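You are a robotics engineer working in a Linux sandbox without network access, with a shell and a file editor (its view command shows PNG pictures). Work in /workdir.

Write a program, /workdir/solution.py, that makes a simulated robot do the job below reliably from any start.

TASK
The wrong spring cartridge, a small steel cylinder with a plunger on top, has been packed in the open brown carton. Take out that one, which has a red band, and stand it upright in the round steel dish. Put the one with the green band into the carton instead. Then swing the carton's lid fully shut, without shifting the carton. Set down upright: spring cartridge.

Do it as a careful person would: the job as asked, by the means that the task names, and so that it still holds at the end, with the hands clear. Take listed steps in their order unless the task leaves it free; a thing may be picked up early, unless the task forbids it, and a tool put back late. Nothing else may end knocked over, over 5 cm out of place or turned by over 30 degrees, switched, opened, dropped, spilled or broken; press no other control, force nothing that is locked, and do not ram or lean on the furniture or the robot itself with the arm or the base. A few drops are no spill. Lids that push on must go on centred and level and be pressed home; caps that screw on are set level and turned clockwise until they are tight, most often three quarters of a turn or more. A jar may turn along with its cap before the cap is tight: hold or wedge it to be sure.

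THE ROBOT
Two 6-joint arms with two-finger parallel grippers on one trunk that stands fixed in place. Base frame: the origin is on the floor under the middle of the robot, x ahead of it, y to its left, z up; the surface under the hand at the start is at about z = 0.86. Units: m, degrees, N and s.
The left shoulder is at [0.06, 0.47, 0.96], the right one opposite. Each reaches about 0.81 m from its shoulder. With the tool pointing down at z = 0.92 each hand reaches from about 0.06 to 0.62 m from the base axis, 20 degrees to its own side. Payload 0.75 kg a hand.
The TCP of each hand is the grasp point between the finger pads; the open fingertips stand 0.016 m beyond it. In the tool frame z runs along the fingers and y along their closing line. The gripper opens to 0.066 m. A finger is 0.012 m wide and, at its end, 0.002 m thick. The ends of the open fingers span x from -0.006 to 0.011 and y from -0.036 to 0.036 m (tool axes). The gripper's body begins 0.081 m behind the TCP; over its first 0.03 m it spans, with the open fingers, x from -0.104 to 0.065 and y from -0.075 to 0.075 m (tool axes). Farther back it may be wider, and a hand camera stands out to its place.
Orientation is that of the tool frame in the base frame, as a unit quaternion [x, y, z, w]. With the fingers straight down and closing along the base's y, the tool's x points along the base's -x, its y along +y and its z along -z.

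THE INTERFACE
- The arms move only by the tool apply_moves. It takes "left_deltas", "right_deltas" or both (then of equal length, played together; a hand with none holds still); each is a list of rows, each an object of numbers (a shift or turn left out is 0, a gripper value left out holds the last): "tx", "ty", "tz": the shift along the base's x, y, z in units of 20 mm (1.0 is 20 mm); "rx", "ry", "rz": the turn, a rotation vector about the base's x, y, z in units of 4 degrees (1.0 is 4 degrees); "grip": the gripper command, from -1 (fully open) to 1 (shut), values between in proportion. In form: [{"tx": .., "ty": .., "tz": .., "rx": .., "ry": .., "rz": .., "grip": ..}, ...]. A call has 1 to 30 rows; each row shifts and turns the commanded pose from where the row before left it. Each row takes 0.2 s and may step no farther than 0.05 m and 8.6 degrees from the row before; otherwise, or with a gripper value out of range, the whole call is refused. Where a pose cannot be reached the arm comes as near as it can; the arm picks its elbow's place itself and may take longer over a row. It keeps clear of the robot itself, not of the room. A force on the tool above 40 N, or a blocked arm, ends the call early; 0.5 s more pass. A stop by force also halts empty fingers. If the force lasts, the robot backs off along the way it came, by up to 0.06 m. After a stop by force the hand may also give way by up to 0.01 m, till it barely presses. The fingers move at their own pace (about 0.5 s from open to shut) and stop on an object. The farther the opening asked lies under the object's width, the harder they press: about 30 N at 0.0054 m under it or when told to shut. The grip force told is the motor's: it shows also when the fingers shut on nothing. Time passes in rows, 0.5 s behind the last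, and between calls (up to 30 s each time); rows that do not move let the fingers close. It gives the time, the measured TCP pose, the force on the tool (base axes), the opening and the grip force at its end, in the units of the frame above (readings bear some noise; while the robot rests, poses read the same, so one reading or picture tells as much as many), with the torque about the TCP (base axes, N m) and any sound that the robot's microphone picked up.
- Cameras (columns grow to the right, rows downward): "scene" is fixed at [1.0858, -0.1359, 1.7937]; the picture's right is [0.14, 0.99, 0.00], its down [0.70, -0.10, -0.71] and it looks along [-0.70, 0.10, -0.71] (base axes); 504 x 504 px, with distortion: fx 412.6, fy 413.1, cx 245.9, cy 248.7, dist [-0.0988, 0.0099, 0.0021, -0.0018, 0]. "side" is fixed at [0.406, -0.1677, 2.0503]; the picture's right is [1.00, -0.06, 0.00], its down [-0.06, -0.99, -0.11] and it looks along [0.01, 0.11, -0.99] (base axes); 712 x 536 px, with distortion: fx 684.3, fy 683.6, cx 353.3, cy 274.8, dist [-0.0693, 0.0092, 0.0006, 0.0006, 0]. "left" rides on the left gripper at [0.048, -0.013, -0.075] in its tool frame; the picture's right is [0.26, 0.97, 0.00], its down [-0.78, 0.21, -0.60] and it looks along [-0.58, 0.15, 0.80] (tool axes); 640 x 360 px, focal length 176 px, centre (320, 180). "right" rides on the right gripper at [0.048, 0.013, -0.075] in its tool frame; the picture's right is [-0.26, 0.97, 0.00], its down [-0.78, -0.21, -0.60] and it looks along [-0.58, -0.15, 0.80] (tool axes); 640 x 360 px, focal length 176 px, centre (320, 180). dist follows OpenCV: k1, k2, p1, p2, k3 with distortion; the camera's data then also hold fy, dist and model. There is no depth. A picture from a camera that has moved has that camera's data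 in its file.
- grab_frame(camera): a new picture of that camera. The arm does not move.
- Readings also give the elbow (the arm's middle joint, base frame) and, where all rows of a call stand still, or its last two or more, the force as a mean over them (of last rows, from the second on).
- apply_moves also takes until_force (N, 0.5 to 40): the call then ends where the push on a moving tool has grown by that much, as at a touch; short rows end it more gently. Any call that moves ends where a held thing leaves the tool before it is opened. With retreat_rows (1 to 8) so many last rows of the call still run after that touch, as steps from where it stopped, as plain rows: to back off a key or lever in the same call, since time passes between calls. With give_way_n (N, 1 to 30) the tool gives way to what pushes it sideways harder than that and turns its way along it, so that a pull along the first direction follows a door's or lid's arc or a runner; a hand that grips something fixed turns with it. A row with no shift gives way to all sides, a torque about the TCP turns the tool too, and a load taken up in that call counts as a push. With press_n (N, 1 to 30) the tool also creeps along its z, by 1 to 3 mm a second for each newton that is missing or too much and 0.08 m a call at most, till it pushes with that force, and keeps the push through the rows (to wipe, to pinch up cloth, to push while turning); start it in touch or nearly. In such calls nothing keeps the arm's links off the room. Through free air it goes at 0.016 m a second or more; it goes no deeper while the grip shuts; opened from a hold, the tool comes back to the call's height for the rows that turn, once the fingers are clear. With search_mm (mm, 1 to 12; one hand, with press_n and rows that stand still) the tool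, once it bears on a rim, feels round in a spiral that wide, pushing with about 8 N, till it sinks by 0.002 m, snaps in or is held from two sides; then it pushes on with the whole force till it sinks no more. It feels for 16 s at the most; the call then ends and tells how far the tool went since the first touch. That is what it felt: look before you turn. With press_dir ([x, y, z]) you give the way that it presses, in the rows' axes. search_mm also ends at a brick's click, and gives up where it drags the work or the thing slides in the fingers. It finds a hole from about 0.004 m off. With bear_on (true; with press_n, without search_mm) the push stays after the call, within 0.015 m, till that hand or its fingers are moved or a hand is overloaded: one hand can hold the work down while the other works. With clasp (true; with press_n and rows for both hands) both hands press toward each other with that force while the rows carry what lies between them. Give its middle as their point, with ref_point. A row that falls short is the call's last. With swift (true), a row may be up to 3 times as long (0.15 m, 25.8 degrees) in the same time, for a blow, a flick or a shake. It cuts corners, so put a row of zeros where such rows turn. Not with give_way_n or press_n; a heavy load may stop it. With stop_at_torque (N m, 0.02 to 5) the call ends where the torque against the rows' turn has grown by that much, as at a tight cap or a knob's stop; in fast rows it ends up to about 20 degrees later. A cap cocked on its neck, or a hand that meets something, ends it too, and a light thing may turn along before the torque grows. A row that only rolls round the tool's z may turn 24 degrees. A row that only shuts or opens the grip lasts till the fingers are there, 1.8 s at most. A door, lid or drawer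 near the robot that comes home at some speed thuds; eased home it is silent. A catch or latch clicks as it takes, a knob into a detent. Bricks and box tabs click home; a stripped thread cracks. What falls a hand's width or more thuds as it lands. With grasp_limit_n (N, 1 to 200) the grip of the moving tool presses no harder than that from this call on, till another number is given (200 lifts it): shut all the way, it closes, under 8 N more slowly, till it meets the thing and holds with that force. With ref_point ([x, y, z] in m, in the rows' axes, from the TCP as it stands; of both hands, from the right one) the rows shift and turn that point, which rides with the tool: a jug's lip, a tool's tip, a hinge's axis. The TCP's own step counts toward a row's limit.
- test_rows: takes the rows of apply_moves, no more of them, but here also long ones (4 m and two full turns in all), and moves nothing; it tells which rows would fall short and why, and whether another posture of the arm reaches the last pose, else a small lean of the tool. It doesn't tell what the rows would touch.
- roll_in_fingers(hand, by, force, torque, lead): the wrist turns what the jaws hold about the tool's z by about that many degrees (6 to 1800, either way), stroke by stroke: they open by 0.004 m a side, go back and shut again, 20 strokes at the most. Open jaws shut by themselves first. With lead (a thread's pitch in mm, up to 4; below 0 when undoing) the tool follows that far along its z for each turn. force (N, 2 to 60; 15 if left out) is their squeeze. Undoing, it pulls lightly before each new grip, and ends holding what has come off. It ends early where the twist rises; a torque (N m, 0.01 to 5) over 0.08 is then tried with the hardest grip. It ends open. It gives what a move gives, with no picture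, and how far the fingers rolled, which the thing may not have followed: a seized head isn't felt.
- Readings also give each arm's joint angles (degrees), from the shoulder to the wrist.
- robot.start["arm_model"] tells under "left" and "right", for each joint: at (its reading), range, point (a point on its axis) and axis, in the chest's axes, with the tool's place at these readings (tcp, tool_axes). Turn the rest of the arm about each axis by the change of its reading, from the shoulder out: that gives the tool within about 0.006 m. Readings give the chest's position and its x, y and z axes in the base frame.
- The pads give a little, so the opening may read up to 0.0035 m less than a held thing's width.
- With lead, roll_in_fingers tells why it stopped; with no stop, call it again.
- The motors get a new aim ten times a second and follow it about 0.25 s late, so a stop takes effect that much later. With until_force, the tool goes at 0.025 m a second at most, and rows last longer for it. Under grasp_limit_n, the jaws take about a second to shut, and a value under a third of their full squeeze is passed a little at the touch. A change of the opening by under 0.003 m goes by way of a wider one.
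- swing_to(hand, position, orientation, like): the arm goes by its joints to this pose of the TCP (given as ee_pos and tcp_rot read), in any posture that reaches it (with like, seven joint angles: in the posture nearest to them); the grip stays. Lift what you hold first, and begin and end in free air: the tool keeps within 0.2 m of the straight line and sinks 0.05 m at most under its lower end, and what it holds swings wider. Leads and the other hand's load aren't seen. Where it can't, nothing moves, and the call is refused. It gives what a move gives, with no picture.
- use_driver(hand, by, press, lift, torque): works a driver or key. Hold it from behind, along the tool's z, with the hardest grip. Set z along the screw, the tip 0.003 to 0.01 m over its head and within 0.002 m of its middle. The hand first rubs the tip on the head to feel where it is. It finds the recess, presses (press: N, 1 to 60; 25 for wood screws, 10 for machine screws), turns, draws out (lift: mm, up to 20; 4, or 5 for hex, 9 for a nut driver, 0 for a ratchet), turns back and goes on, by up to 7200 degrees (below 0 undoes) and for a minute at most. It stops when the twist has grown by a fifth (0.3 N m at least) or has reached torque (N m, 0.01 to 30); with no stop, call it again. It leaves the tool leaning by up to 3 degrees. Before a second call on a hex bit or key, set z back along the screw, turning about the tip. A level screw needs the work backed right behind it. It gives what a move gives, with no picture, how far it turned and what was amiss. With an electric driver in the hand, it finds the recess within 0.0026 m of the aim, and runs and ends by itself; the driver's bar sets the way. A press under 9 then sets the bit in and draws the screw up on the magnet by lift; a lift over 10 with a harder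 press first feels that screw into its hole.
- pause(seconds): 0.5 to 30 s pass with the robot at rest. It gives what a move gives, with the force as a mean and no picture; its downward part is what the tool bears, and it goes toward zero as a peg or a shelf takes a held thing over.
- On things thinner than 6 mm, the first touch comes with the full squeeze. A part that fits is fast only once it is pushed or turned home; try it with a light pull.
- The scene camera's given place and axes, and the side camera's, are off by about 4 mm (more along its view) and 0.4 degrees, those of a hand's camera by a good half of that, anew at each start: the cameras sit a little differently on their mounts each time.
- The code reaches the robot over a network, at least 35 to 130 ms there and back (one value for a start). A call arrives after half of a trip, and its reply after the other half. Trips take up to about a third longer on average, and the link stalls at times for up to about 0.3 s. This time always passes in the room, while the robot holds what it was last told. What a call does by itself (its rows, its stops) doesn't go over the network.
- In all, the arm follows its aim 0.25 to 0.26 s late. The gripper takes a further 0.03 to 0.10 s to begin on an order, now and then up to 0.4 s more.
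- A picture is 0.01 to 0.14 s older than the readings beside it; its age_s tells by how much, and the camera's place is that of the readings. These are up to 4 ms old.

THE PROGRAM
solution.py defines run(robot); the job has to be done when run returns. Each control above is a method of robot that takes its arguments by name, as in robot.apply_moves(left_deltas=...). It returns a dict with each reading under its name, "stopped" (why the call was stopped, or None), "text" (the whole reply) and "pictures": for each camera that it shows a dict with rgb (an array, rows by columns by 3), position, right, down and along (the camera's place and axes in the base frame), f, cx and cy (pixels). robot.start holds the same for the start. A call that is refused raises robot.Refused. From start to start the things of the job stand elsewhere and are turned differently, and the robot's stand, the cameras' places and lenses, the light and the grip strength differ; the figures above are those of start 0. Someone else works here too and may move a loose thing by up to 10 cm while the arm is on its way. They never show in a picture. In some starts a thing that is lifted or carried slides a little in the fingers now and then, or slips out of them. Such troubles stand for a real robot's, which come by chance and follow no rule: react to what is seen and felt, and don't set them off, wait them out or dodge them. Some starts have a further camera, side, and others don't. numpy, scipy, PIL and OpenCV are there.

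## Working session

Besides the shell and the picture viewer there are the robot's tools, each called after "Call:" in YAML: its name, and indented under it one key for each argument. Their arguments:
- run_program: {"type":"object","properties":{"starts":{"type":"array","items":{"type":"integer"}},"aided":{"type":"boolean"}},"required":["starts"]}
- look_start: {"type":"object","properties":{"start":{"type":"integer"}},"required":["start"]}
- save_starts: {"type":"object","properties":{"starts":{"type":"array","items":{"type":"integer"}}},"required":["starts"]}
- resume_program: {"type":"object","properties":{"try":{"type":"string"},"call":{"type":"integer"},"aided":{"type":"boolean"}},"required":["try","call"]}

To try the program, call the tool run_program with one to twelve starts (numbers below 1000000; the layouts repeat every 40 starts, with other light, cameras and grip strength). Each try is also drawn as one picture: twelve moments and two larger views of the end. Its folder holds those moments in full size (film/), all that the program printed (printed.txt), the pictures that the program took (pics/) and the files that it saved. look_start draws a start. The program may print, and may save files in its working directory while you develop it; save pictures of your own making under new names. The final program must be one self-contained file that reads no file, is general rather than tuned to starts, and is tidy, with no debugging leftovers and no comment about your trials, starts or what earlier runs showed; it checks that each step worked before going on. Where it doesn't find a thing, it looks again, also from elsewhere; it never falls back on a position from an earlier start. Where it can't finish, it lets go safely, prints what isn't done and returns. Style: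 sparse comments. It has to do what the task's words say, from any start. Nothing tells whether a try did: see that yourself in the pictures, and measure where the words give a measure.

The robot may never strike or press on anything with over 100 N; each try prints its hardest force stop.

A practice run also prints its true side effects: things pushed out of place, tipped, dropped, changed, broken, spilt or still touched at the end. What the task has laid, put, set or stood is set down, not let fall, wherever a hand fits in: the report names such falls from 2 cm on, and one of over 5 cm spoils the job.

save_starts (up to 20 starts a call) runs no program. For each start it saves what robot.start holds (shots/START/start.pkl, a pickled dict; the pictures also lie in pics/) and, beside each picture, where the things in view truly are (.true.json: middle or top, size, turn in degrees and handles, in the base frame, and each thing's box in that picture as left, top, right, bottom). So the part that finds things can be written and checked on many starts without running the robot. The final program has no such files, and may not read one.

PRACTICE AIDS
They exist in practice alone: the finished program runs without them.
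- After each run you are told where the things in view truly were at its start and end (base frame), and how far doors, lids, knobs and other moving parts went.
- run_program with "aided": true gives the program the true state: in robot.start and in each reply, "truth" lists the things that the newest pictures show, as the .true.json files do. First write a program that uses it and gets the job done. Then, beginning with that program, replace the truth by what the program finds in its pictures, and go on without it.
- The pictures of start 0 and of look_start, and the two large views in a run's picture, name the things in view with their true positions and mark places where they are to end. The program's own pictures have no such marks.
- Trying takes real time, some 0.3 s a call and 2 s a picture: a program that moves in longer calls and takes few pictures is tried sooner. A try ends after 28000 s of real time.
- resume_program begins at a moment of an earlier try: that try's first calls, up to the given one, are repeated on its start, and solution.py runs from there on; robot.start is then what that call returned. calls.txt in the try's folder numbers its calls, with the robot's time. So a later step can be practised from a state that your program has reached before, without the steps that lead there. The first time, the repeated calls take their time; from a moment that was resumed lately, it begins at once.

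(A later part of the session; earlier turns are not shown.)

View /workdir/v/a.png

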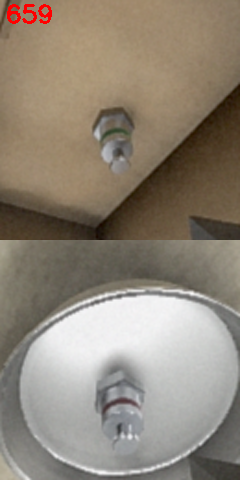

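Call:
run_program:
  starts: [670,671,672,673,674,675,676,677,678,679]

```text
start 670: the program ran to its end; ended at 770 s after 541 calls; force stops 1, the hardest at 44 N; side effects: none; picture: runs/054_start670/film.png
truly, at the start (base frame, m): spring cartridge middle [0.45, -0.099, 0.876], turned -90.0 degrees; dish top [0.459, -0.342, 0.874], turned 115.0 degrees; spring cartridge middle [0.251, -0.219, 0.873], turned 157.0 degrees; parts carton middle [0.45, -0.1, 0.916], turned 0.0 degrees; carton lid middle [0.45, 0.011, 1.054], turned to 110.1 degrees (shut 0.0, open 175.0); steel parts dish middle [0.459, -0.342, 0.881], turned 115.0 degrees; tare key middle [0.52, 0.396, 0.888], slid to -0.0 (shut 0.0, open 0.002); tester power switch middle [0.528, 0.57, 0.895], turned to -35.0 degrees (shut -35.0, open 35.0); sample key middle [0.52, 0.37, 0.888], slid to -0.0 (shut 0.0, open 0.002); cartridge plunger middle [0.251, -0.219, 0.892], slid to -0.0 (shut 0.0, open 0.009); test key middle [0.535, 0.604, 0.894], slid to -0.0 (shut 0.0, open 0.002); gauge zero key middle [0.579, 0.235, 0.985], slid to -0.0 (shut 0.0, open 0.002); gauge spindle middle [0.589, 0.235, 0.998], slid to -0.0 (shut 0.0, open 0.03); counting scale middle [0.61, 0.42, 0.886], turned -90.0 degrees; lifting lever middle [0.579, 0.171, 1.044], turned to 0.0 degrees (shut 0.0, open 30.0); sensor tester middle [0.61, 0.62, 0.9], turned -90.0 degrees
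truly, at the end (base frame, m): spring cartridge middle [0.456, -0.339, 0.887], turned -87.0 degrees; dish top [0.459, -0.342, 0.874], turned 115.0 degrees; parts carton middle [0.45, -0.1, 0.916], turned 0.0 degrees; carton lid middle [0.45, -0.101, 0.972], turned to -0.0 degrees (shut 0.0, open 175.0); cartridge plunger middle [0.456, -0.339, 0.906], slid to -0.0 (shut 0.0, open 0.009); steel parts dish middle [0.459, -0.342, 0.881], turned 115.0 degrees; tare key middle [0.52, 0.396, 0.888], slid to -0.0 (shut 0.0, open 0.002); tester power switch middle [0.528, 0.57, 0.895], turned to -35.0 degrees (shut -35.0, open 35.0); sample key middle [0.52, 0.37, 0.888], slid to -0.0 (shut 0.0, open 0.002); test key middle [0.535, 0.604, 0.894], slid to -0.0 (shut 0.0, open 0.002); gauge zero key middle [0.579, 0.235, 0.985], slid to -0.0 (shut 0.0, open 0.002); gauge spindle middle [0.589, 0.235, 0.998], slid to -0.0 (shut 0.0, open 0.03); counting scale middle [0.61, 0.42, 0.886], turned -90.0 degrees; lifting lever middle [0.579, 0.171, 1.044], turned to 0.0 degrees (shut 0.0, open 30.0); sensor tester middle [0.61, 0.62, 0.9], turned -90.0 degrees; bagged timing belt middle [0.62, -0.48, 0.865], turned 16.0 degrees
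truly, parts that move: carton lid turns from 0 (shut) to 175 (open) degrees: 110.1 at the start, -0 to 110.2 on the way, -0 at the end; tare key slides from 0 (shut) to 2 (open) mm: -0 at the start, -0 to -0 on the way, -0 at the end; tester power switch turns from -35 (shut) to 35 (open) degrees: -35 at the start, -35 to -35 on the way, -35 at the end; sample key slides from 0 (shut) to 2 (open) mm: -0 at the start, -0 to -0 on the way, -0 at the end; cartridge plunger slides from 0 (shut) to 9 (open) mm: -0 at the start, -0 to -0 on the way, -0 at the end; test key slides from 0 (shut) to 2 (open) mm: -0 at the start, -0 to -0 on the way, -0 at the end; gauge zero key slides from 0 (shut) to 2 (open) mm: -0 at the start, -0 to -0 on the way, -0 at the end; gauge spindle slides from 0 (shut) to 30 (open) mm: -0 at the start, -0 to -0 on the way, -0 at the end
Trying again: the cartridge slipped out of the fingers.
Trying again: stopped in row 1 (right hand): the held thing left the tool; the commanded pose is now the measured one.
Trying again: the cartridge slipped out of the fingers.
Trying again: the cartridge slipped out of the fingers.
Trying again: stopped in row 3 (right hand): the held thing left the tool; the commanded pose is now the measured one.
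Trying again: stopped in row 2 (right hand): the force on the tool passed its limit at 44 N (the readings are from after the stop); the commanded pose is now the measured one.
Done.

start 671: the program ran to its end; ended at 260 s after 169 calls; force stops 0; side effects: none; picture: runs/054_start671/film.png
truly, at the start (base frame, m): spring cartridge middle [0.45, -0.049, 0.876], turned -90.0 degrees; dish top [0.458, -0.261, 0.874], turned 17.0 degrees; spring cartridge middle [0.329, -0.248, 0.873], turned -11.0 degrees; parts carton middle [0.45, -0.05, 0.916], turned 0.0 degrees; carton lid middle [0.45, 0.061, 1.054], turned to 110.1 degrees (shut 0.0, open 175.0); cartridge plunger middle [0.329, -0.248, 0.892], slid to -0.0 (shut 0.0, open 0.009); sample key middle [0.52, 0.42, 0.888], slid to -0.0 (shut 0.0, open 0.002); gauge zero key middle [0.579, 0.285, 0.985], slid to -0.0 (shut 0.0, open 0.002); gauge spindle middle [0.589, 0.285, 0.998], slid to -0.0 (shut 0.0, open 0.03); tester power switch middle [0.528, 0.62, 0.895], turned to -35.0 degrees (shut -35.0, open 35.0); steel parts dish middle [0.458, -0.261, 0.881], turned 17.0 degrees; lifting lever middle [0.579, 0.221, 1.044], turned to 0.0 degrees (shut 0.0, open 30.0); counting scale middle [0.61, 0.47, 0.886], turned -90.0 degrees; carton tuck flap middle [0.45, 0.077, 1.128], turned to -4.0 degrees (shut -4.0, open 35.0); bagged timing belt middle [0.62, -0.43, 0.865], turned 16.0 degrees; height gauge middle [0.615, 0.285, 0.967], turned -90.0 degrees
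truly, at the end (base frame, m): spring cartridge middle [0.458, -0.26, 0.887], turned -87.0 degrees; dish top [0.458, -0.261, 0.874], turned 17.0 degrees; parts carton middle [0.45, -0.05, 0.916], turned 0.0 degrees; carton lid middle [0.45, -0.051, 0.972], turned to -0.0 degrees (shut 0.0, open 175.0); sample key middle [0.52, 0.42, 0.888], slid to -0.0 (shut 0.0, open 0.002); cartridge plunger middle [0.458, -0.26, 0.906], slid to -0.0 (shut 0.0, open 0.009); gauge zero key middle [0.579, 0.285, 0.985], slid to -0.0 (shut 0.0, open 0.002); steel parts dish middle [0.458, -0.261, 0.881], turned 17.0 degrees; gauge spindle middle [0.589, 0.285, 0.998], slid to -0.0 (shut 0.0, open 0.03); tester power switch middle [0.528, 0.62, 0.895], turned to -35.0 degrees (shut -35.0, open 35.0); lifting lever middle [0.579, 0.221, 1.044], turned to 0.0 degrees (shut 0.0, open 30.0); counting scale middle [0.61, 0.47, 0.886], turned -90.0 degrees; bagged timing belt middle [0.62, -0.43, 0.865], turned 16.0 degrees; bagged timing belt middle [0.616, -0.358, 0.867], turned -11.0 degrees; height gauge middle [0.615, 0.285, 0.967], turned -90.0 degrees; bagged timing belt middle [0.627, -0.558, 0.865], turned 6.0 degrees
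truly, parts that move: carton lid turns from 0 (shut) to 175 (open) degrees: 110.1 at the start, -0 to 110.2 on the way, -0 at the end; cartridge plunger slides from 0 (shut) to 9 (open) mm: -0 at the start, -0 to -0 on the way, -0 at the end; sample key slides from 0 (shut) to 2 (open) mm: -0 at the start, -0 to -0 on the way, -0 at the end; gauge zero key slides from 0 (shut) to 2 (open) mm: -0 at the start, -0 to -0 on the way, -0 at the end; gauge spindle slides from 0 (shut) to 30 (open) mm: -0 at the start, -0 to -0 on the way, -0 at the end; tester power switch turns from -35 (shut) to 35 (open) degrees: -35 at the start, -35 to -35 on the way, -35 at the end; lifting lever turns from 0 (shut) to 30 (open) degrees: 0 at the start, 0 to 0 on the way, 0 at the end; carton tuck flap turns from -4 (shut) to 35 (open) degrees: -4 at the start, -4 to 0.5 on the way, -0.6 at the end
Done.

start 672: the program ran to its end; ended at 309 s after 186 calls; force stops 0; side effects: none; picture: runs/054_start672/film.png
truly, at the start (base frame, m): spring cartridge middle [0.5, -0.049, 0.876], turned -90.0 degrees; dish top [0.489, -0.256, 0.874], turned -136.0 degrees; spring cartridge middle [0.339, -0.278, 0.873], turned -117.0 degrees; parts carton middle [0.5, -0.05, 0.916], turned 0.0 degrees; carton lid middle [0.5, 0.061, 1.054], turned to 110.1 degrees (shut 0.0, open 175.0); cartridge plunger middle [0.339, -0.278, 0.892], slid to -0.0 (shut 0.0, open 0.009); tare key middle [0.57, 0.446, 0.888], slid to -0.0 (shut 0.0, open 0.002); sample key middle [0.57, 0.42, 0.888], slid to -0.0 (shut 0.0, open 0.002); steel parts dish middle [0.489, -0.256, 0.881], turned -136.0 degrees; tester power switch middle [0.578, 0.62, 0.895], turned to -35.0 degrees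 (shut -35.0, open 35.0); gauge zero key middle [0.629, 0.285, 0.985], slid to -0.0 (shut 0.0, open 0.002); gauge spindle middle [0.639, 0.285, 0.998], slid to -0.0 (shut 0.0, open 0.03); lifting lever middle [0.629, 0.221, 1.044], turned to 0.0 degrees (shut 0.0, open 30.0); carton tuck flap middle [0.5, 0.077, 1.128], turned to -4.0 degrees (shut -4.0, open 35.0)
truly, at the end (base frame, m): spring cartridge middle [0.489, -0.254, 0.887], turned -83.0 degrees; dish top [0.489, -0.256, 0.874], turned -136.0 degrees; parts carton middle [0.5, -0.05, 0.916], turned 0.0 degrees; carton lid middle [0.5, -0.051, 0.972], turned to -0.0 degrees (shut 0.0, open 175.0); cartridge plunger middle [0.489, -0.254, 0.906], slid to -0.0 (shut 0.0, open 0.009); tare key middle [0.57, 0.446, 0.888], slid to -0.0 (shut 0.0, open 0.002); sample key middle [0.57, 0.42, 0.888], slid to -0.0 (shut 0.0, open 0.002); steel parts dish middle [0.489, -0.256, 0.881], turned -136.0 degrees; tester power switch middle [0.578, 0.62, 0.895], turned to -35.0 degrees (shut -35.0, open 35.0); gauge zero key middle [0.629, 0.285, 0.985], slid to -0.0 (shut 0.0, open 0.002); gauge spindle middle [0.639, 0.285, 0.998], slid to -0.0 (shut 0.0, open 0.03); lifting lever middle [0.629, 0.221, 1.044], turned to 0.0 degrees (shut 0.0, open 30.0); counting scale middle [0.66, 0.47, 0.886], turned -90.0 degrees
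truly, parts that move: carton lid turns from 0 (shut) to 175 (open) degrees: 110.1 at the start, -0 to 110.2 on the way, -0 at the end; cartridge plunger slides from 0 (shut) to 9 (open) mm: -0 at the start, -0 to -0 on the way, -0 at the end; tare key slides from 0 (shut) to 2 (open) mm: -0 at the start, -0 to -0 on the way, -0 at the end; sample key slides from 0 (shut) to 2 (open) mm: -0 at the start, -0 to -0 on the way, -0 at the end; tester power switch turns from -35 (shut) to 35 (open) degrees: -35 at the start, -35 to -35 on the way, -35 at the end; gauge zero key slides from 0 (shut) to 2 (open) mm: -0 at the start, -0 to -0 on the way, -0 at the end; gauge spindle slides from 0 (shut) to 30 (open) mm: -0 at the start, -0 to -0 on the way, -0 at the end; lifting lever turns from 0 (shut) to 30 (open) degrees: 0 at the start, 0 to 0 on the way, 0 at the end
Done.

start 673: the program ran to its end; ended at 292 s after 179 calls; force stops 0; side effects: none; picture: runs/054_start673/film.png
truly, at the start (base frame, m): spring cartridge middle [0.45, -0.049, 0.876], turned -90.0 degrees; dish top [0.47, -0.25, 0.874], turned -90.0 degrees; spring cartridge middle [0.31, -0.314, 0.873], turned -33.0 degrees; parts carton middle [0.45, -0.05, 0.916], turned 0.0 degrees; carton lid middle [0.45, 0.061, 1.054], turned to 110.1 degrees (shut 0.0, open 175.0); cartridge plunger middle [0.31, -0.314, 0.892], slid to -0.0 (shut 0.0, open 0.009); tare key middle [0.52, 0.446, 0.888], slid to -0.0 (shut 0.0, open 0.002); gauge spindle middle [0.589, 0.285, 0.998], slid to -0.0 (shut 0.0, open 0.03); tester power switch middle [0.528, 0.62, 0.895], turned to -35.0 degrees (shut -35.0, open 35.0); lifting lever middle [0.579, 0.221, 1.044], turned to 0.0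 degrees (shut 0.0, open 30.0); steel parts dish middle [0.47, -0.25, 0.881], turned -90.0 degrees; counting scale middle [0.61, 0.47, 0.886], turned -90.0 degrees; carton tuck flap middle [0.45, 0.077, 1.128], turned to -4.0 degrees (shut -4.0, open 35.0); bagged timing belt middle [0.62, -0.43, 0.865], turned 16.0 degrees; height gauge middle [0.615, 0.285, 0.967], turned -90.0 degrees; bagged timing belt middle [0.616, -0.358, 0.867], turned -11.0 degrees
truly, at the end (base frame, m): spring cartridge middle [0.47, -0.248, 0.887], turned -86.0 degrees; dish top [0.47, -0.25, 0.874], turned -90.0 degrees; parts carton middle [0.45, -0.05, 0.916], turned 0.0 degrees; carton lid middle [0.45, -0.051, 0.972], turned to -0.0 degrees (shut 0.0, open 175.0); tare key middle [0.52, 0.446, 0.888], slid to -0.0 (shut 0.0, open 0.002); cartridge plunger middle [0.47, -0.248, 0.906], slid to -0.0 (shut 0.0, open 0.009); tester power switch middle [0.528, 0.62, 0.895], turned to -35.0 degrees (shut -35.0, open 35.0); gauge spindle middle [0.589, 0.285, 0.998], slid to -0.0 (shut 0.0, open 0.03); lifting lever middle [0.579, 0.221, 1.044], turned to 0.0 degrees (shut 0.0, open 30.0); steel parts dish middle [0.47, -0.25, 0.881], turned -90.0 degrees; counting scale middle [0.61, 0.47, 0.886], turned -90.0 degrees; bagged timing belt middle [0.62, -0.43, 0.865], turned 16.0 degrees; height gauge middle [0.615, 0.285, 0.967], turned -90.0 degrees; bagged timing belt middle [0.616, -0.358, 0.867], turned -11.0 degrees; bagged timing belt middle [0.627, -0.558, 0.865], turned 6.0 degrees; sensor tester middle [0.61, 0.67, 0.9], turned -90.0 degrees
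truly, parts that move: carton lid turns from 0 (shut) to 175 (open) degrees: 110.1 at the start, -0 to 110.2 on the way, -0 at the end; cartridge plunger slides from 0 (shut) to 9 (open) mm: -0 at the start, -0 to -0 on the way, -0 at the end; tare key slides from 0 (shut) to 2 (open) mm: -0 at the start, -0 to -0 on the way, -0 at the end; gauge spindle slides from 0 (shut) to 30 (open) mm: -0 at the start, -0 to -0 on the way, -0 at the end; tester power switch turns from -35 (shut) to 35 (open) degrees: -35 at the start, -35 to -35 on the way, -35 at the end; lifting lever turns from 0 (shut) to 30 (open) degrees: 0 at the start, 0 to 0 on the way, 0 at the end; carton tuck flap turns from -4 (shut) to 35 (open) degrees: -4 at the start, -4 to 0.7 on the way, -0.6 at the end; bagged adjusting bolt top turns from 0 (shut) to 70 (open) degrees: 0.3 at the start, 0.3 to 0.3 on the way, 0.3 at the end
Trying again: the cartridge is out of sight.
Done.

start 674: the program ran to its end; ended at 1042 s after 637 calls; force stops 0; side effects: none; picture: runs/054_start674/film.png
truly, at the start (base frame, m): spring cartridge middle [0.45, -0.049, 0.876], turned -90.0 degrees; dish top [0.47, -0.25, 0.874], turned -90.0 degrees; spring cartridge middle [0.342, -0.29, 0.873], turned 103.0 degrees; parts carton middle [0.45, -0.05, 0.916], turned 0.0 degrees; carton lid middle [0.45, 0.061, 1.054], turned to 110.1 degrees (shut 0.0, open 175.0); cartridge plunger middle [0.342, -0.29, 0.892], slid to -0.0 (shut 0.0, open 0.009); tare key middle [0.52, 0.446, 0.888], slid to -0.0 (shut 0.0, open 0.002); sample key middle [0.52, 0.42, 0.888], slid to -0.0 (shut 0.0, open 0.002); tester power switch middle [0.528, 0.62, 0.895], turned to -35.0 degrees (shut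 -35.0, open 35.0); gauge zero key middle [0.579, 0.285, 0.985], slid to -0.0 (shut 0.0, open 0.002); gauge spindle middle [0.589, 0.285, 0.998], slid to -0.0 (shut 0.0, open 0.03); lifting lever middle [0.579, 0.221, 1.044], turned to 0.0 degrees (shut 0.0, open 30.0); steel parts dish middle [0.47, -0.25, 0.881], turned -90.0 degrees; counting scale middle [0.61, 0.47, 0.886], turned -90.0 degrees; carton tuck flap middle [0.45, 0.077, 1.128], turned to -4.0 degrees (shut -4.0, open 35.0); bagged timing belt middle [0.62, -0.43, 0.865], turned 16.0 degrees
truly, at the end (base frame, m): spring cartridge middle [0.469, -0.254, 0.887], turned -92.0 degrees; dish top [0.469, -0.253, 0.874], turned -90.0 degrees; spring cartridge middle [0.448, -0.059, 0.876], turned -117.0 degrees; parts carton middle [0.45, -0.05, 0.916], turned 0.0 degrees; carton lid middle [0.45, 0.061, 1.054], turned to 110.2 degrees (shut 0.0, open 175.0); tare key middle [0.52, 0.446, 0.888], slid to -0.0 (shut 0.0, open 0.002); sample key middle [0.52, 0.42, 0.888], slid to -0.0 (shut 0.0, open 0.002); cartridge plunger middle [0.469, -0.254, 0.906], slid to -0.0 (shut 0.0, open 0.009); gauge zero key middle [0.579, 0.285, 0.985], slid to -0.0 (shut 0.0, open 0.002); tester power switch middle [0.528, 0.62, 0.895], turned to -35.0 degrees (shut -35.0, open 35.0); gauge spindle middle [0.589, 0.285, 0.998], slid to -0.0 (shut 0.0, open 0.03); lifting lever middle [0.579, 0.221, 1.044], turned to 0.0 degrees (shut 0.0, open 30.0); steel parts dish middle [0.469, -0.253, 0.881], turned -90.0 degrees; counting scale middle [0.61, 0.47, 0.886], turned -90.0 degrees; carton tuck flap middle [0.45, 0.077, 1.128], turned to -4.0 degrees (shut -4.0, open 35.0); bagged timing belt middle [0.62, -0.43, 0.865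], turned 16.0 degrees
truly, parts that move: carton lid turns from 0 (shut) to 175 (open) degrees: 110.1 at the start, 110.1 to 110.2 on the way, 110.2 at the end; cartridge plunger slides from 0 (shut) to 9 (open) mm: -0 at the start, -0 to 7.6 on the way, -0 at the end; tare key slides from 0 (shut) to 2 (open) mm: -0 at the start, -0 to -0 on the way, -0 at the end; sample key slides from 0 (shut) to 2 (open) mm: -0 at the start, -0 to -0 on the way, -0 at the end; tester power switch turns from -35 (shut) to 35 (open) degrees: -35 at the start, -35 to -35 on the way, -35 at the end; gauge zero key slides from 0 (shut) to 2 (open) mm: -0 at the start, -0 to -0 on the way, -0 at the end; gauge spindle slides from 0 (shut) to 30 (open) mm: -0 at the start, -0 to -0 on the way, -0 at the end; lifting lever turns from 0 (shut) to 30 (open) degrees: 0 at the start, 0 to 0 on the way, 0 at the end
Trying again: the cartridge slipped out of the fingers.
Trying again: the cartridge is out of sight.
Trying again: the cartridge is out of sight.
Trying again: the cartridge is out of sight.
Trying again: the cartridge is out of sight.
Trying again: the cartridge is out of sight.
Trying again: the cartridge is out of sight.
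Trying again: the cartridge is out of sight.
Trying again: the cartridge is out of sight.
Trying again: the cartridge is out of sight.
Trying again: the cartridge is out of sight.
Not done: check that the red one still stands in the dish; shut the lid.

start 675: the program ran to its end; ended at 261 s after 173 calls; force stops 0; side effects: none; picture: runs/054_start675/film.png
truly, at the start (base frame, m): spring cartridge middle [0.5, -0.049, 0.876], turned -90.0 degrees; dish top [0.416, -0.318, 0.874], turned -173.0 degrees; spring cartridge middle [0.361, -0.201, 0.873], turned 73.0 degrees; parts carton middle [0.5, -0.05, 0.916], turned 0.0 degrees; carton lid middle [0.5, 0.061, 1.054], turned to 110.1 degrees (shut 0.0, open 175.0); steel parts dish middle [0.416, -0.318, 0.881], turned -173.0 degrees; tare key middle [0.57, 0.446, 0.888], slid to -0.0 (shut 0.0, open 0.002); sample key middle [0.57, 0.42, 0.888], slid to -0.0 (shut 0.0, open 0.002); cartridge plunger middle [0.361, -0.201, 0.892], slid to -0.0 (shut 0.0, open 0.009); tester power switch middle [0.578, 0.62, 0.895], turned to -35.0 degrees (shut -35.0, open 35.0); gauge zero key middle [0.629, 0.285, 0.985], slid to -0.0 (shut 0.0, open 0.002); gauge spindle middle [0.639, 0.285, 0.998], slid to -0.0 (shut 0.0, open 0.03); lifting lever middle [0.629, 0.221, 1.044], turned to 0.0 degrees (shut 0.0, open 30.0); carton tuck flap middle [0.5, 0.077, 1.128], turned to -4.0 degrees (shut -4.0, open 35.0)
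truly, at the end (base frame, m): spring cartridge middle [0.416, -0.314, 0.887], turned -87.0 degrees; dish top [0.416, -0.318, 0.874], turned -173.0 degrees; parts carton middle [0.5, -0.05, 0.916], turned 0.0 degrees; carton lid middle [0.5, -0.051, 0.972], turned to -0.0 degrees (shut 0.0, open 175.0); cartridge plunger middle [0.416, -0.314, 0.906], slid to -0.0 (shut 0.0, open 0.009); steel parts dish middle [0.416, -0.318, 0.881], turned -173.0 degrees; tare key middle [0.57, 0.446, 0.888], slid to -0.0 (shut 0.0, open 0.002); sample key middle [0.57, 0.42, 0.888], slid to -0.0 (shut 0.0, open 0.002); tester power switch middle [0.578, 0.62, 0.895], turned to -35.0 degrees (shut -35.0, open 35.0); gauge zero key middle [0.629, 0.285, 0.985], slid to -0.0 (shut 0.0, open 0.002); gauge spindle middle [0.639, 0.285, 0.998], slid to -0.0 (shut 0.0, open 0.03); lifting lever middle [0.629, 0.221, 1.044], turned to 0.0 degrees (shut 0.0, open 30.0); counting scale middle [0.66, 0.47, 0.886], turned -90.0 degrees
truly, parts that move: carton lid turns from 0 (shut) to 175 (open) degrees: 110.1 at the start, -0 to 110.2 on the way, -0 at the end; tare key slides from 0 (shut) to 2 (open) mm: -0 at the start, -0 to -0 on the way, -0 at the end; sample key slides from 0 (shut) to 2 (open) mm: -0 at the start, -0 to -0 on the way, -0 at the end; cartridge plunger slides from 0 (shut) to 9 (open) mm: -0 at the start, -0 to -0 on the way, -0 at the end; tester power switch turns from -35 (shut) to 35 (open) degrees: -35 at the start, -35 to -35 on the way, -35 at the end; gauge zero key slides from 0 (shut) to 2 (open) mm: -0 at the start, -0 to -0 on the way, -0 at the end; gauge spindle slides from 0 (shut) to 30 (open) mm: -0 at the start, -0 to -0 on the way, -0 at the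 end; lifting lever turns from 0 (shut) to 30 (open) degrees: 0 at the start, 0 to 0 on the way, 0 at the end
Done.

start 676: the program ran to its end; ended at 246 s after 155 calls; force stops 0; side effects: none; picture: runs/054_start676/film.png
truly, at the start (base frame, m): spring cartridge middle [0.5, -0.049, 0.876], turned -90.0 degrees; dish top [0.459, -0.359, 0.874], turned -108.0 degrees; spring cartridge middle [0.345, -0.212, 0.873], turned 136.0 degrees; parts carton middle [0.5, -0.05, 0.916], turned 0.0 degrees; carton lid middle [0.5, 0.061, 1.054], turned to 110.1 degrees (shut 0.0, open 175.0); steel parts dish middle [0.459, -0.359, 0.881], turned -108.0 degrees; cartridge plunger middle [0.345, -0.212, 0.892], slid to -0.0 (shut 0.0, open 0.009); tare key middle [0.57, 0.446, 0.888], slid to -0.0 (shut 0.0, open 0.002); sample key middle [0.57, 0.42, 0.888], slid to -0.0 (shut 0.0, open 0.002); tester power switch middle [0.578, 0.62, 0.895], turned to -35.0 degrees (shut -35.0, open 35.0); gauge zero key middle [0.629, 0.285, 0.985], slid to -0.0 (shut 0.0, open 0.002); gauge spindle middle [0.639, 0.285, 0.998], slid to -0.0 (shut 0.0, open 0.03); lifting lever middle [0.629, 0.221, 1.044], turned to 0.0 degrees (shut 0.0, open 30.0); carton tuck flap middle [0.5, 0.077, 1.128], turned to -4.0 degrees (shut -4.0, open 35.0)
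truly, at the end (base frame, m): spring cartridge middle [0.46, -0.357, 0.887], turned -88.0 degrees; dish top [0.459, -0.359, 0.874], turned -108.0 degrees; parts carton middle [0.5, -0.05, 0.916], turned 0.0 degrees; carton lid middle [0.5, -0.051, 0.972], turned to -0.0 degrees (shut 0.0, open 175.0); cartridge plunger middle [0.46, -0.357, 0.906], slid to -0.0 (shut 0.0, open 0.009); steel parts dish middle [0.459, -0.359, 0.881], turned -108.0 degrees; tare key middle [0.57, 0.446, 0.888], slid to -0.0 (shut 0.0, open 0.002); sample key middle [0.57, 0.42, 0.888], slid to -0.0 (shut 0.0, open 0.002); tester power switch middle [0.578, 0.62, 0.895], turned to -35.0 degrees (shut -35.0, open 35.0); gauge zero key middle [0.629, 0.285, 0.985], slid to -0.0 (shut 0.0, open 0.002); gauge spindle middle [0.639, 0.285, 0.998], slid to -0.0 (shut 0.0, open 0.03); lifting lever middle [0.629, 0.221, 1.044], turned to 0.0 degrees (shut 0.0, open 30.0); counting scale middle [0.66, 0.47, 0.886], turned -90.0 degrees
truly, parts that move: carton lid turns from 0 (shut) to 175 (open) degrees: 110.1 at the start, -0 to 110.2 on the way, -0 at the end; cartridge plunger slides from 0 (shut) to 9 (open) mm: -0 at the start, -0 to -0 on the way, -0 at the end; tare key slides from 0 (shut) to 2 (open) mm: -0 at the start, -0 to -0 on the way, -0 at the end; sample key slides from 0 (shut) to 2 (open) mm: -0 at the start, -0 to -0 on the way, -0 at the end; tester power switch turns from -35 (shut) to 35 (open) degrees: -35 at the start, -35 to -35 on the way, -35 at the end; gauge zero key slides from 0 (shut) to 2 (open) mm: -0 at the start, -0 to -0 on the way, -0 at the end; gauge spindle slides from 0 (shut) to 30 (open) mm: -0 at the start, -0 to -0 on the way, -0 at the end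; lifting lever turns from 0 (shut) to 30 (open) degrees: 0 at the start, 0 to 0 on the way, 0 at the end
Done.

start 677: the program ran to its end; ended at 297 s after 183 calls; force stops 0; side effects: none; picture: runs/054_start677/film.png
truly, at the start (base frame, m): spring cartridge middle [0.45, -0.049, 0.876], turned -90.0 degrees; dish top [0.427, -0.342, 0.874], turned -115.0 degrees; spring cartridge middle [0.311, -0.19, 0.873], turned 84.0 degrees; parts carton middle [0.45, -0.05, 0.916], turned 0.0 degrees; carton lid middle [0.45, 0.061, 1.054], turned to 110.1 degrees (shut 0.0, open 175.0); steel parts dish middle [0.427, -0.342, 0.881], turned -115.0 degrees; tare key middle [0.52, 0.446, 0.888], slid to -0.0 (shut 0.0, open 0.002); sample key middle [0.52, 0.42, 0.888], slid to -0.0 (shut 0.0, open 0.002); gauge zero key middle [0.579, 0.285, 0.985], slid to -0.0 (shut 0.0, open 0.002); gauge spindle middle [0.589, 0.285, 0.998], slid to -0.0 (shut 0.0, open 0.03); tester power switch middle [0.528, 0.62, 0.895], turned to -35.0 degrees (shut -35.0, open 35.0); cartridge plunger middle [0.311, -0.19, 0.892], slid to -0.0 (shut 0.0, open 0.009); lifting lever middle [0.579, 0.221, 1.044], turned to 0.0 degrees (shut 0.0, open 30.0); counting scale middle [0.61, 0.47, 0.886], turned -90.0 degrees; carton tuck flap middle [0.45, 0.077, 1.128], turned to -4.0 degrees (shut -4.0, open 35.0); bagged timing belt middle [0.62, -0.43, 0.865], turned 16.0 degrees
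truly, at the end (base frame, m): spring cartridge middle [0.427, -0.342, 0.887], turned -88.0 degrees; dish top [0.427, -0.342, 0.874], turned -115.0 degrees; parts carton middle [0.45, -0.05, 0.916], turned 0.0 degrees; carton lid middle [0.45, -0.051, 0.972], turned to -0.0 degrees (shut 0.0, open 175.0); cartridge plunger middle [0.427, -0.342, 0.906], slid to -0.0 (shut 0.0, open 0.009); steel parts dish middle [0.427, -0.342, 0.881], turned -115.0 degrees; tare key middle [0.52, 0.446, 0.888], slid to -0.0 (shut 0.0, open 0.002); sample key middle [0.52, 0.42, 0.888], slid to -0.0 (shut 0.0, open 0.002); gauge zero key middle [0.579, 0.285, 0.985], slid to -0.0 (shut 0.0, open 0.002); gauge spindle middle [0.589, 0.285, 0.998], slid to -0.0 (shut 0.0, open 0.03); tester power switch middle [0.528, 0.62, 0.895], turned to -35.0 degrees (shut -35.0, open 35.0); lifting lever middle [0.579, 0.221, 1.044], turned to 0.0 degrees (shut 0.0, open 30.0); counting scale middle [0.61, 0.47, 0.886], turned -90.0 degrees; bagged timing belt middle [0.62, -0.43, 0.865], turned 16.0 degrees; height gauge middle [0.615, 0.285, 0.967], turned -90.0 degrees; bagged timing belt middle [0.616, -0.358, 0.867], turned -11.0 degrees
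truly, parts that move: carton lid turns from 0 (shut) to 175 (open) degrees: 110.1 at the start, -0 to 110.2 on the way, -0 at the end; tare key slides from 0 (shut) to 2 (open) mm: -0 at the start, -0 to -0 on the way, -0 at the end; sample key slides from 0 (shut) to 2 (open) mm: -0 at the start, -0 to -0 on the way, -0 at the end; gauge zero key slides from 0 (shut) to 2 (open) mm: -0 at the start, -0 to -0 on the way, -0 at the end; gauge spindle slides from 0 (shut) to 30 (open) mm: -0 at the start, -0 to -0 on the way, -0 at the end; tester power switch turns from -35 (shut) to 35 (open) degrees: -35 at the start, -35 to -35 on the way, -35 at the end; cartridge plunger slides from 0 (shut) to 9 (open) mm: -0 at the start, -0 to -0 on the way, -0 at the end; lifting lever turns from 0 (shut) to 30 (open) degrees: 0 at the start, 0 to 0 on the way, 0 at the end
Trying again: the cartridge is out of sight.
Done.

start 678: the program ran to its end; ended at 312 s after 198 calls; force stops 0; side effects: none; picture: runs/054_start678/film.png
truly, at the start (base frame, m): spring cartridge middle [0.45, -0.049, 0.876], turned -90.0 degrees; dish top [0.411, -0.292, 0.874], turned -58.0 degrees; spring cartridge middle [0.275, -0.193, 0.873], turned 174.0 degrees; parts carton middle [0.45, -0.05, 0.916], turned 0.0 degrees; carton lid middle [0.45, 0.061, 1.054], turned to 110.1 degrees (shut 0.0, open 175.0); tare key middle [0.52, 0.446, 0.888], slid to -0.0 (shut 0.0, open 0.002); steel parts dish middle [0.411, -0.292, 0.881], turned -58.0 degrees; gauge spindle middle [0.589, 0.285, 0.998], slid to -0.0 (shut 0.0, open 0.03); tester power switch middle [0.528, 0.62, 0.895], turned to -35.0 degrees (shut -35.0, open 35.0); cartridge plunger middle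 [0.275, -0.193, 0.892], slid to -0.0 (shut 0.0, open 0.009); lifting lever middle [0.579, 0.221, 1.044], turned to 0.0 degrees (shut 0.0, open 30.0); counting scale middle [0.61, 0.47, 0.886], turned -90.0 degrees; carton tuck flap middle [0.45, 0.077, 1.128], turned to -4.0 degrees (shut -4.0, open 35.0); bagged timing belt middle [0.62, -0.43, 0.865], turned 16.0 degrees; height gauge middle [0.615, 0.285, 0.967], turned -90.0 degrees; bagged timing belt middle [0.616, -0.358, 0.867], turned -11.0 degrees
truly, at the end (base frame, m): spring cartridge middle [0.412, -0.292, 0.887], turned -92.0 degrees; dish top [0.411, -0.292, 0.874], turned -58.0 degrees; parts carton middle [0.45, -0.05, 0.916], turned 0.0 degrees; carton lid middle [0.45, -0.051, 0.972], turned to -0.0 degrees (shut 0.0, open 175.0); cartridge plunger middle [0.412, -0.292, 0.906], slid to -0.0 (shut 0.0, open 0.009); steel parts dish middle [0.411, -0.292, 0.881], turned -58.0 degrees; tare key middle [0.52, 0.446, 0.888], slid to -0.0 (shut 0.0, open 0.002); gauge spindle middle [0.589, 0.285, 0.998], slid to -0.0 (shut 0.0, open 0.03); tester power switch middle [0.528, 0.62, 0.895], turned to -35.0 degrees (shut -35.0, open 35.0); lifting lever middle [0.579, 0.221, 1.044], turned to 0.0 degrees (shut 0.0, open 30.0); counting scale middle [0.61, 0.47, 0.886], turned -90.0 degrees; bagged timing belt middle [0.62, -0.43, 0.865], turned 16.0 degrees; bagged timing belt middle [0.616, -0.358, 0.867], turned -11.0 degrees; height gauge middle [0.615, 0.285, 0.967], turned -90.0 degrees; bagged timing belt middle [0.627, -0.558, 0.865], turned 6.0 degrees
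truly, parts that move: carton lid turns from 0 (shut) to 175 (open) degrees: 110.1 at the start, -0 to 110.1 on the way, -0 at the end; tare key slides from 0 (shut) to 2 (open) mm: -0 at the start, -0 to -0 on the way, -0 at the end; gauge spindle slides from 0 (shut) to 30 (open) mm: -0 at the start, -0 to -0 on the way, -0 at the end; tester power switch turns from -35 (shut) to 35 (open) degrees: -35 at the start, -35 to -35 on the way, -35 at the end; cartridge plunger slides from 0 (shut) to 9 (open) mm: -0 at the start, -0 to -0 on the way, -0 at the end; lifting lever turns from 0 (shut) to 30 (open) degrees: 0 at the start, 0 to 0 on the way, 0 at the end; carton tuck flap turns from -4 (shut) to 35 (open) degrees: -4 at the start, -4 to 0.1 on the way, -0.6 at the end
Done.

start 679: the program ran to its end; ended at 370 s after 247 calls; force stops 0; side effects: none; picture: runs/054_start679/film.png
truly, at the start (base frame, m): spring cartridge middle [0.45, -0.099, 0.876], turned -90.0 degrees; dish top [0.433, -0.328, 0.874], turned 104.0 degrees; spring cartridge middle [0.291, -0.376, 0.873], turned 77.0 degrees; parts carton middle [0.45, -0.1, 0.916], turned 0.0 degrees; carton lid middle [0.45, 0.011, 1.054], turned to 110.1 degrees (shut 0.0, open 175.0); cartridge plunger middle [0.291, -0.376, 0.892], slid to -0.0 (shut 0.0, open 0.009); steel parts dish middle [0.433, -0.328, 0.881], turned 104.0 degrees; tare key middle [0.52, 0.396, 0.888], slid to -0.0 (shut 0.0, open 0.002); tester power switch middle [0.528, 0.57, 0.895], turned to -35.0 degrees (shut -35.0, open 35.0); sample key middle [0.52, 0.37, 0.888], slid to -0.0 (shut 0.0, open 0.002); gauge zero key middle [0.579, 0.235, 0.985], slid to -0.0 (shut 0.0, open 0.002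); gauge spindle middle [0.589, 0.235, 0.998], slid to -0.0 (shut 0.0, open 0.03); counting scale middle [0.61, 0.42, 0.886], turned -90.0 degrees; lifting lever middle [0.579, 0.171, 1.044], turned to 0.0 degrees (shut 0.0, open 30.0); sensor tester middle [0.61, 0.62, 0.9], turned -90.0 degrees; bagged timing belt middle [0.62, -0.48, 0.865], turned 16.0 degrees
truly, at the end (base frame, m): spring cartridge middle [0.434, -0.326, 0.887], turned -96.0 degrees; dish top [0.433, -0.328, 0.874], turned 104.0 degrees; parts carton middle [0.45, -0.098, 0.916], turned 1.0 degrees; carton lid middle [0.45, -0.099, 0.972], turned to -0.0 degrees (shut 0.0, open 175.0); cartridge plunger middle [0.434, -0.326, 0.906], slid to -0.0 (shut 0.0, open 0.009); steel parts dish middle [0.433, -0.328, 0.881], turned 104.0 degrees; tare key middle [0.52, 0.396, 0.888], slid to -0.0 (shut 0.0, open 0.002); tester power switch middle [0.528, 0.57, 0.895], turned to -35.0 degrees (shut -35.0, open 35.0); sample key middle [0.52, 0.37, 0.888], slid to -0.0 (shut 0.0, open 0.002); gauge zero key middle [0.579, 0.235, 0.985], slid to -0.0 (shut 0.0, open 0.002); gauge spindle middle [0.589, 0.235, 0.998], slid to -0.0 (shut 0.0, open 0.03); counting scale middle [0.61, 0.42, 0.886], turned -90.0 degrees; lifting lever middle [0.579, 0.171, 1.044], turned to 0.0 degrees (shut 0.0, open 30.0); sensor tester middle [0.61, 0.62, 0.9], turned -90.0 degrees; bagged timing belt middle [0.62, -0.48, 0.865], turned 16.0 degrees; bagged timing belt middle [0.616, -0.408, 0.867], turned -11.0 degrees
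truly, parts that move: carton lid turns from 0 (shut) to 175 (open) degrees: 110.1 at the start, -0 to 110.4 on the way, -0 at the end; cartridge plunger slides from 0 (shut) to 9 (open) mm: -0 at the start, -0 to -0 on the way, -0 at the end; tare key slides from 0 (shut) to 2 (open) mm: -0 at the start, -0 to -0 on the way, -0 at the end; tester power switch turns from -35 (shut) to 35 (open) degrees: -35 at the start, -35 to -35 on the way, -35 at the end; sample key slides from 0 (shut) to 2 (open) mm: -0 at the start, -0 to -0 on the way, -0 at the end; gauge zero key slides from 0 (shut) to 2 (open) mm: -0 at the start, -0 to -0 on the way, -0 at the end; gauge spindle slides from 0 (shut) to 30 (open) mm: -0 at the start, -0 to -0 on the way, -0 at the end; lifting lever turns from 0 (shut) to 30 (open) degrees: 0 at the start, 0 to 0 on the way, 0 at the end
Trying again: the cartridge is out of sight.
Trying again: the cartridge slipped out of the fingers.
Trying again: stopped in row 1 (right hand): the held thing left the tool; the commanded pose is now the measured one.
Trying again: the cartridge slipped out of the fingers.
Trying again: stopped in row 1 (right hand): the held thing left the tool; the commanded pose is now the measured one.
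Done.
```

```bash
cd /workdir; cat runs/054_start674/printed.txt | head -20; ls runs/054_start674/pics | grep -c png; ls runs/054_start674/pics | grep png | tr '\n' ' ' | cut -c1-2500; echo; head -5 runs/054_start674/calls.txt | cut -c1-200
```

```text
Trying again: the cartridge slipped out of the fingers.
Trying again: the cartridge is out of sight.
Trying again: the cartridge is out of sight.
Trying again: the cartridge is out of sight.
Trying again: the cartridge is out of sight.
Trying again: the cartridge is out of sight.
Trying again: the cartridge is out of sight.
Trying again: the cartridge is out of sight.
Trying again: the cartridge is out of sight.
Trying again: the cartridge is out of sight.
Trying again: the cartridge is out of sight.
Not done: check that the red one still stands in the dish; shut the lid.
152
000_left.png 000_right.png 000_scene.png 000_side.png 001_scene.png 002_side.png 006_right.png 009_right.png 012_right.png 016_right.png 022_right.png 026_right.png 034_right.png 038_right.png 050_right.png 055_right.png 057_right.png 060_right.png 073_scene.png 074_side.png 077_right.png 081_right.png 086_scene.png 087_side.png 089_right.png 094_right.png 098_right.png 100_right.png 102_right.png 110_scene.png 111_side.png 114_right.png 118_right.png 125_right.png 130_right.png 136_right.png 143_right.png 159_scene.png 160_side.png 163_right.png 172_right.png 182_right.png 186_right.png 193_right.png 207_scene.png 208_side.png 210_right.png 214_right.png 226_right.png 233_right.png 238_right.png 243_right.png 250_right.png 272_right.png 276_right.png 279_right.png 282_right.png 296_scene.png 297_side.png 299_right.png 302_right.png 305_right.png 308_right.png 311_right.png 316_right.png 318_right.png 329_right.png 333_right.png 335_right.png 337_right.png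 347_scene.png 348_side.png 350_right.png 354_right.png 357_right.png 359_right.png 361_right.png 363_right.png 370_right.png 376_right.png 380_right.png 383_right.png 400_scene.png 401_side.png 404_right.png 406_scene.png 407_side.png 409_right.png 412_right.png 418_right.png 424_right.png 429_right.png 433_right.png 438_right.png 443_right.png 447_right.png 454_scene.png 455_side.png 458_right.png 463_right.png 466_right.png 469_right.png 474_right.png 478_right.png 486_scene.png 487_side.png 490_right.png 495_right.png 498_right.png 501_right.png 507_right.png 511_right.png 520_scene.png 521_side.png 524_right.png 528_right.png 531_right.png 535_right.png 542_right.png 546_right.png 552_scene.png 553_side.png 556_right.png 562_right.png 565_right.png 569_right.png 575_right.png 579_right.png 588_scene.png 589_side.png 592_right.png 596_right.png 599_right.png 603_right.png 608_right.png 612_right.png 619_scene.png 620_side.png 623_right.png 627_right.png 630_right.png 634_right.png 640_right.png 644_right.png 654_scene.png 655_side.png 658_right.png 662_right.png 665_right.png 669_right.png 675_right.png 679_right.png 

1 0.4 s grab_frame
2 0.5 s grab_frame
3 6.9 s apply_moves
4 7.9 s apply_moves
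5 8.0 s grab_frame
```

View /workdir/runs/054_start674/film.png

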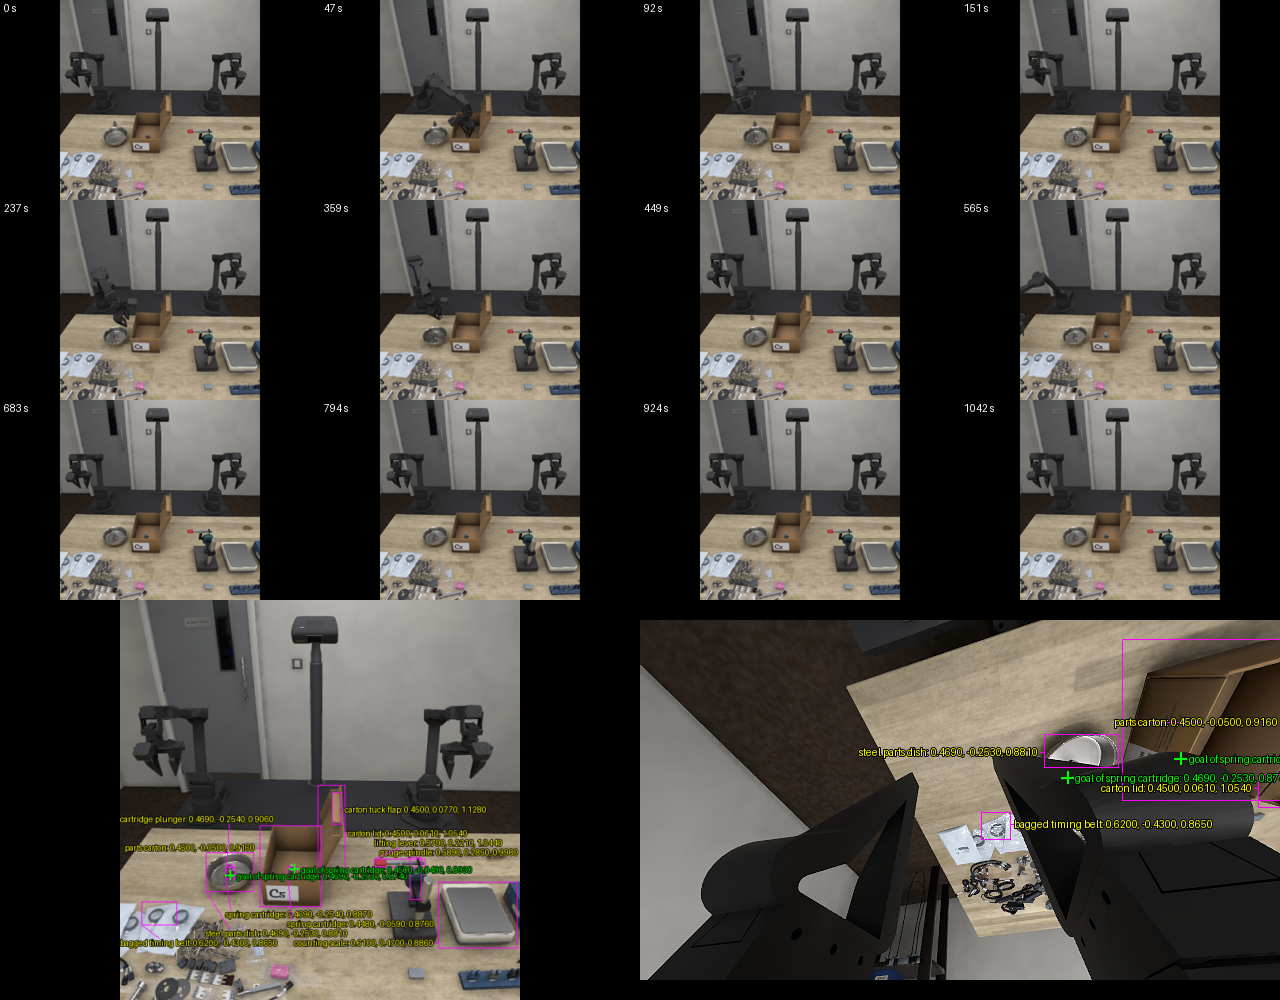

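```bash
cd /workdir && python - <<'E'
import cv2,numpy as np
d='runs/054_start674/pics/'
ns=[404,409,412,418,424,429,433,438,443,447,458,463,466,469,474,478]
ims=[]
for n in ns:
    im=cv2.imread(d+f'{n:03d}_right.png')[0:240,160:480].copy()
    cv2.putText(im,str(n),(5,22),0,0.8,(0,0,255),2);ims.append(im)
cv2.imwrite('v/a.png',np.vstack([np.hstack(ims[i:i+4]) for i in range(0,16,4)]))
E
cat runs/054_start674/pics/412_right.json | head -c 600
```

```text
{"position": [0.5461, -0.2613, 1.0094], "right": [0.8459, 0.5219, 0.1098], "down": [0.1086, -0.3698, 0.9228], "along": [0.5222, -0.7686, -0.3695], "f": 175.8, "cx": 320.0, "cy": 180.0, "age_s": 0.104}
```

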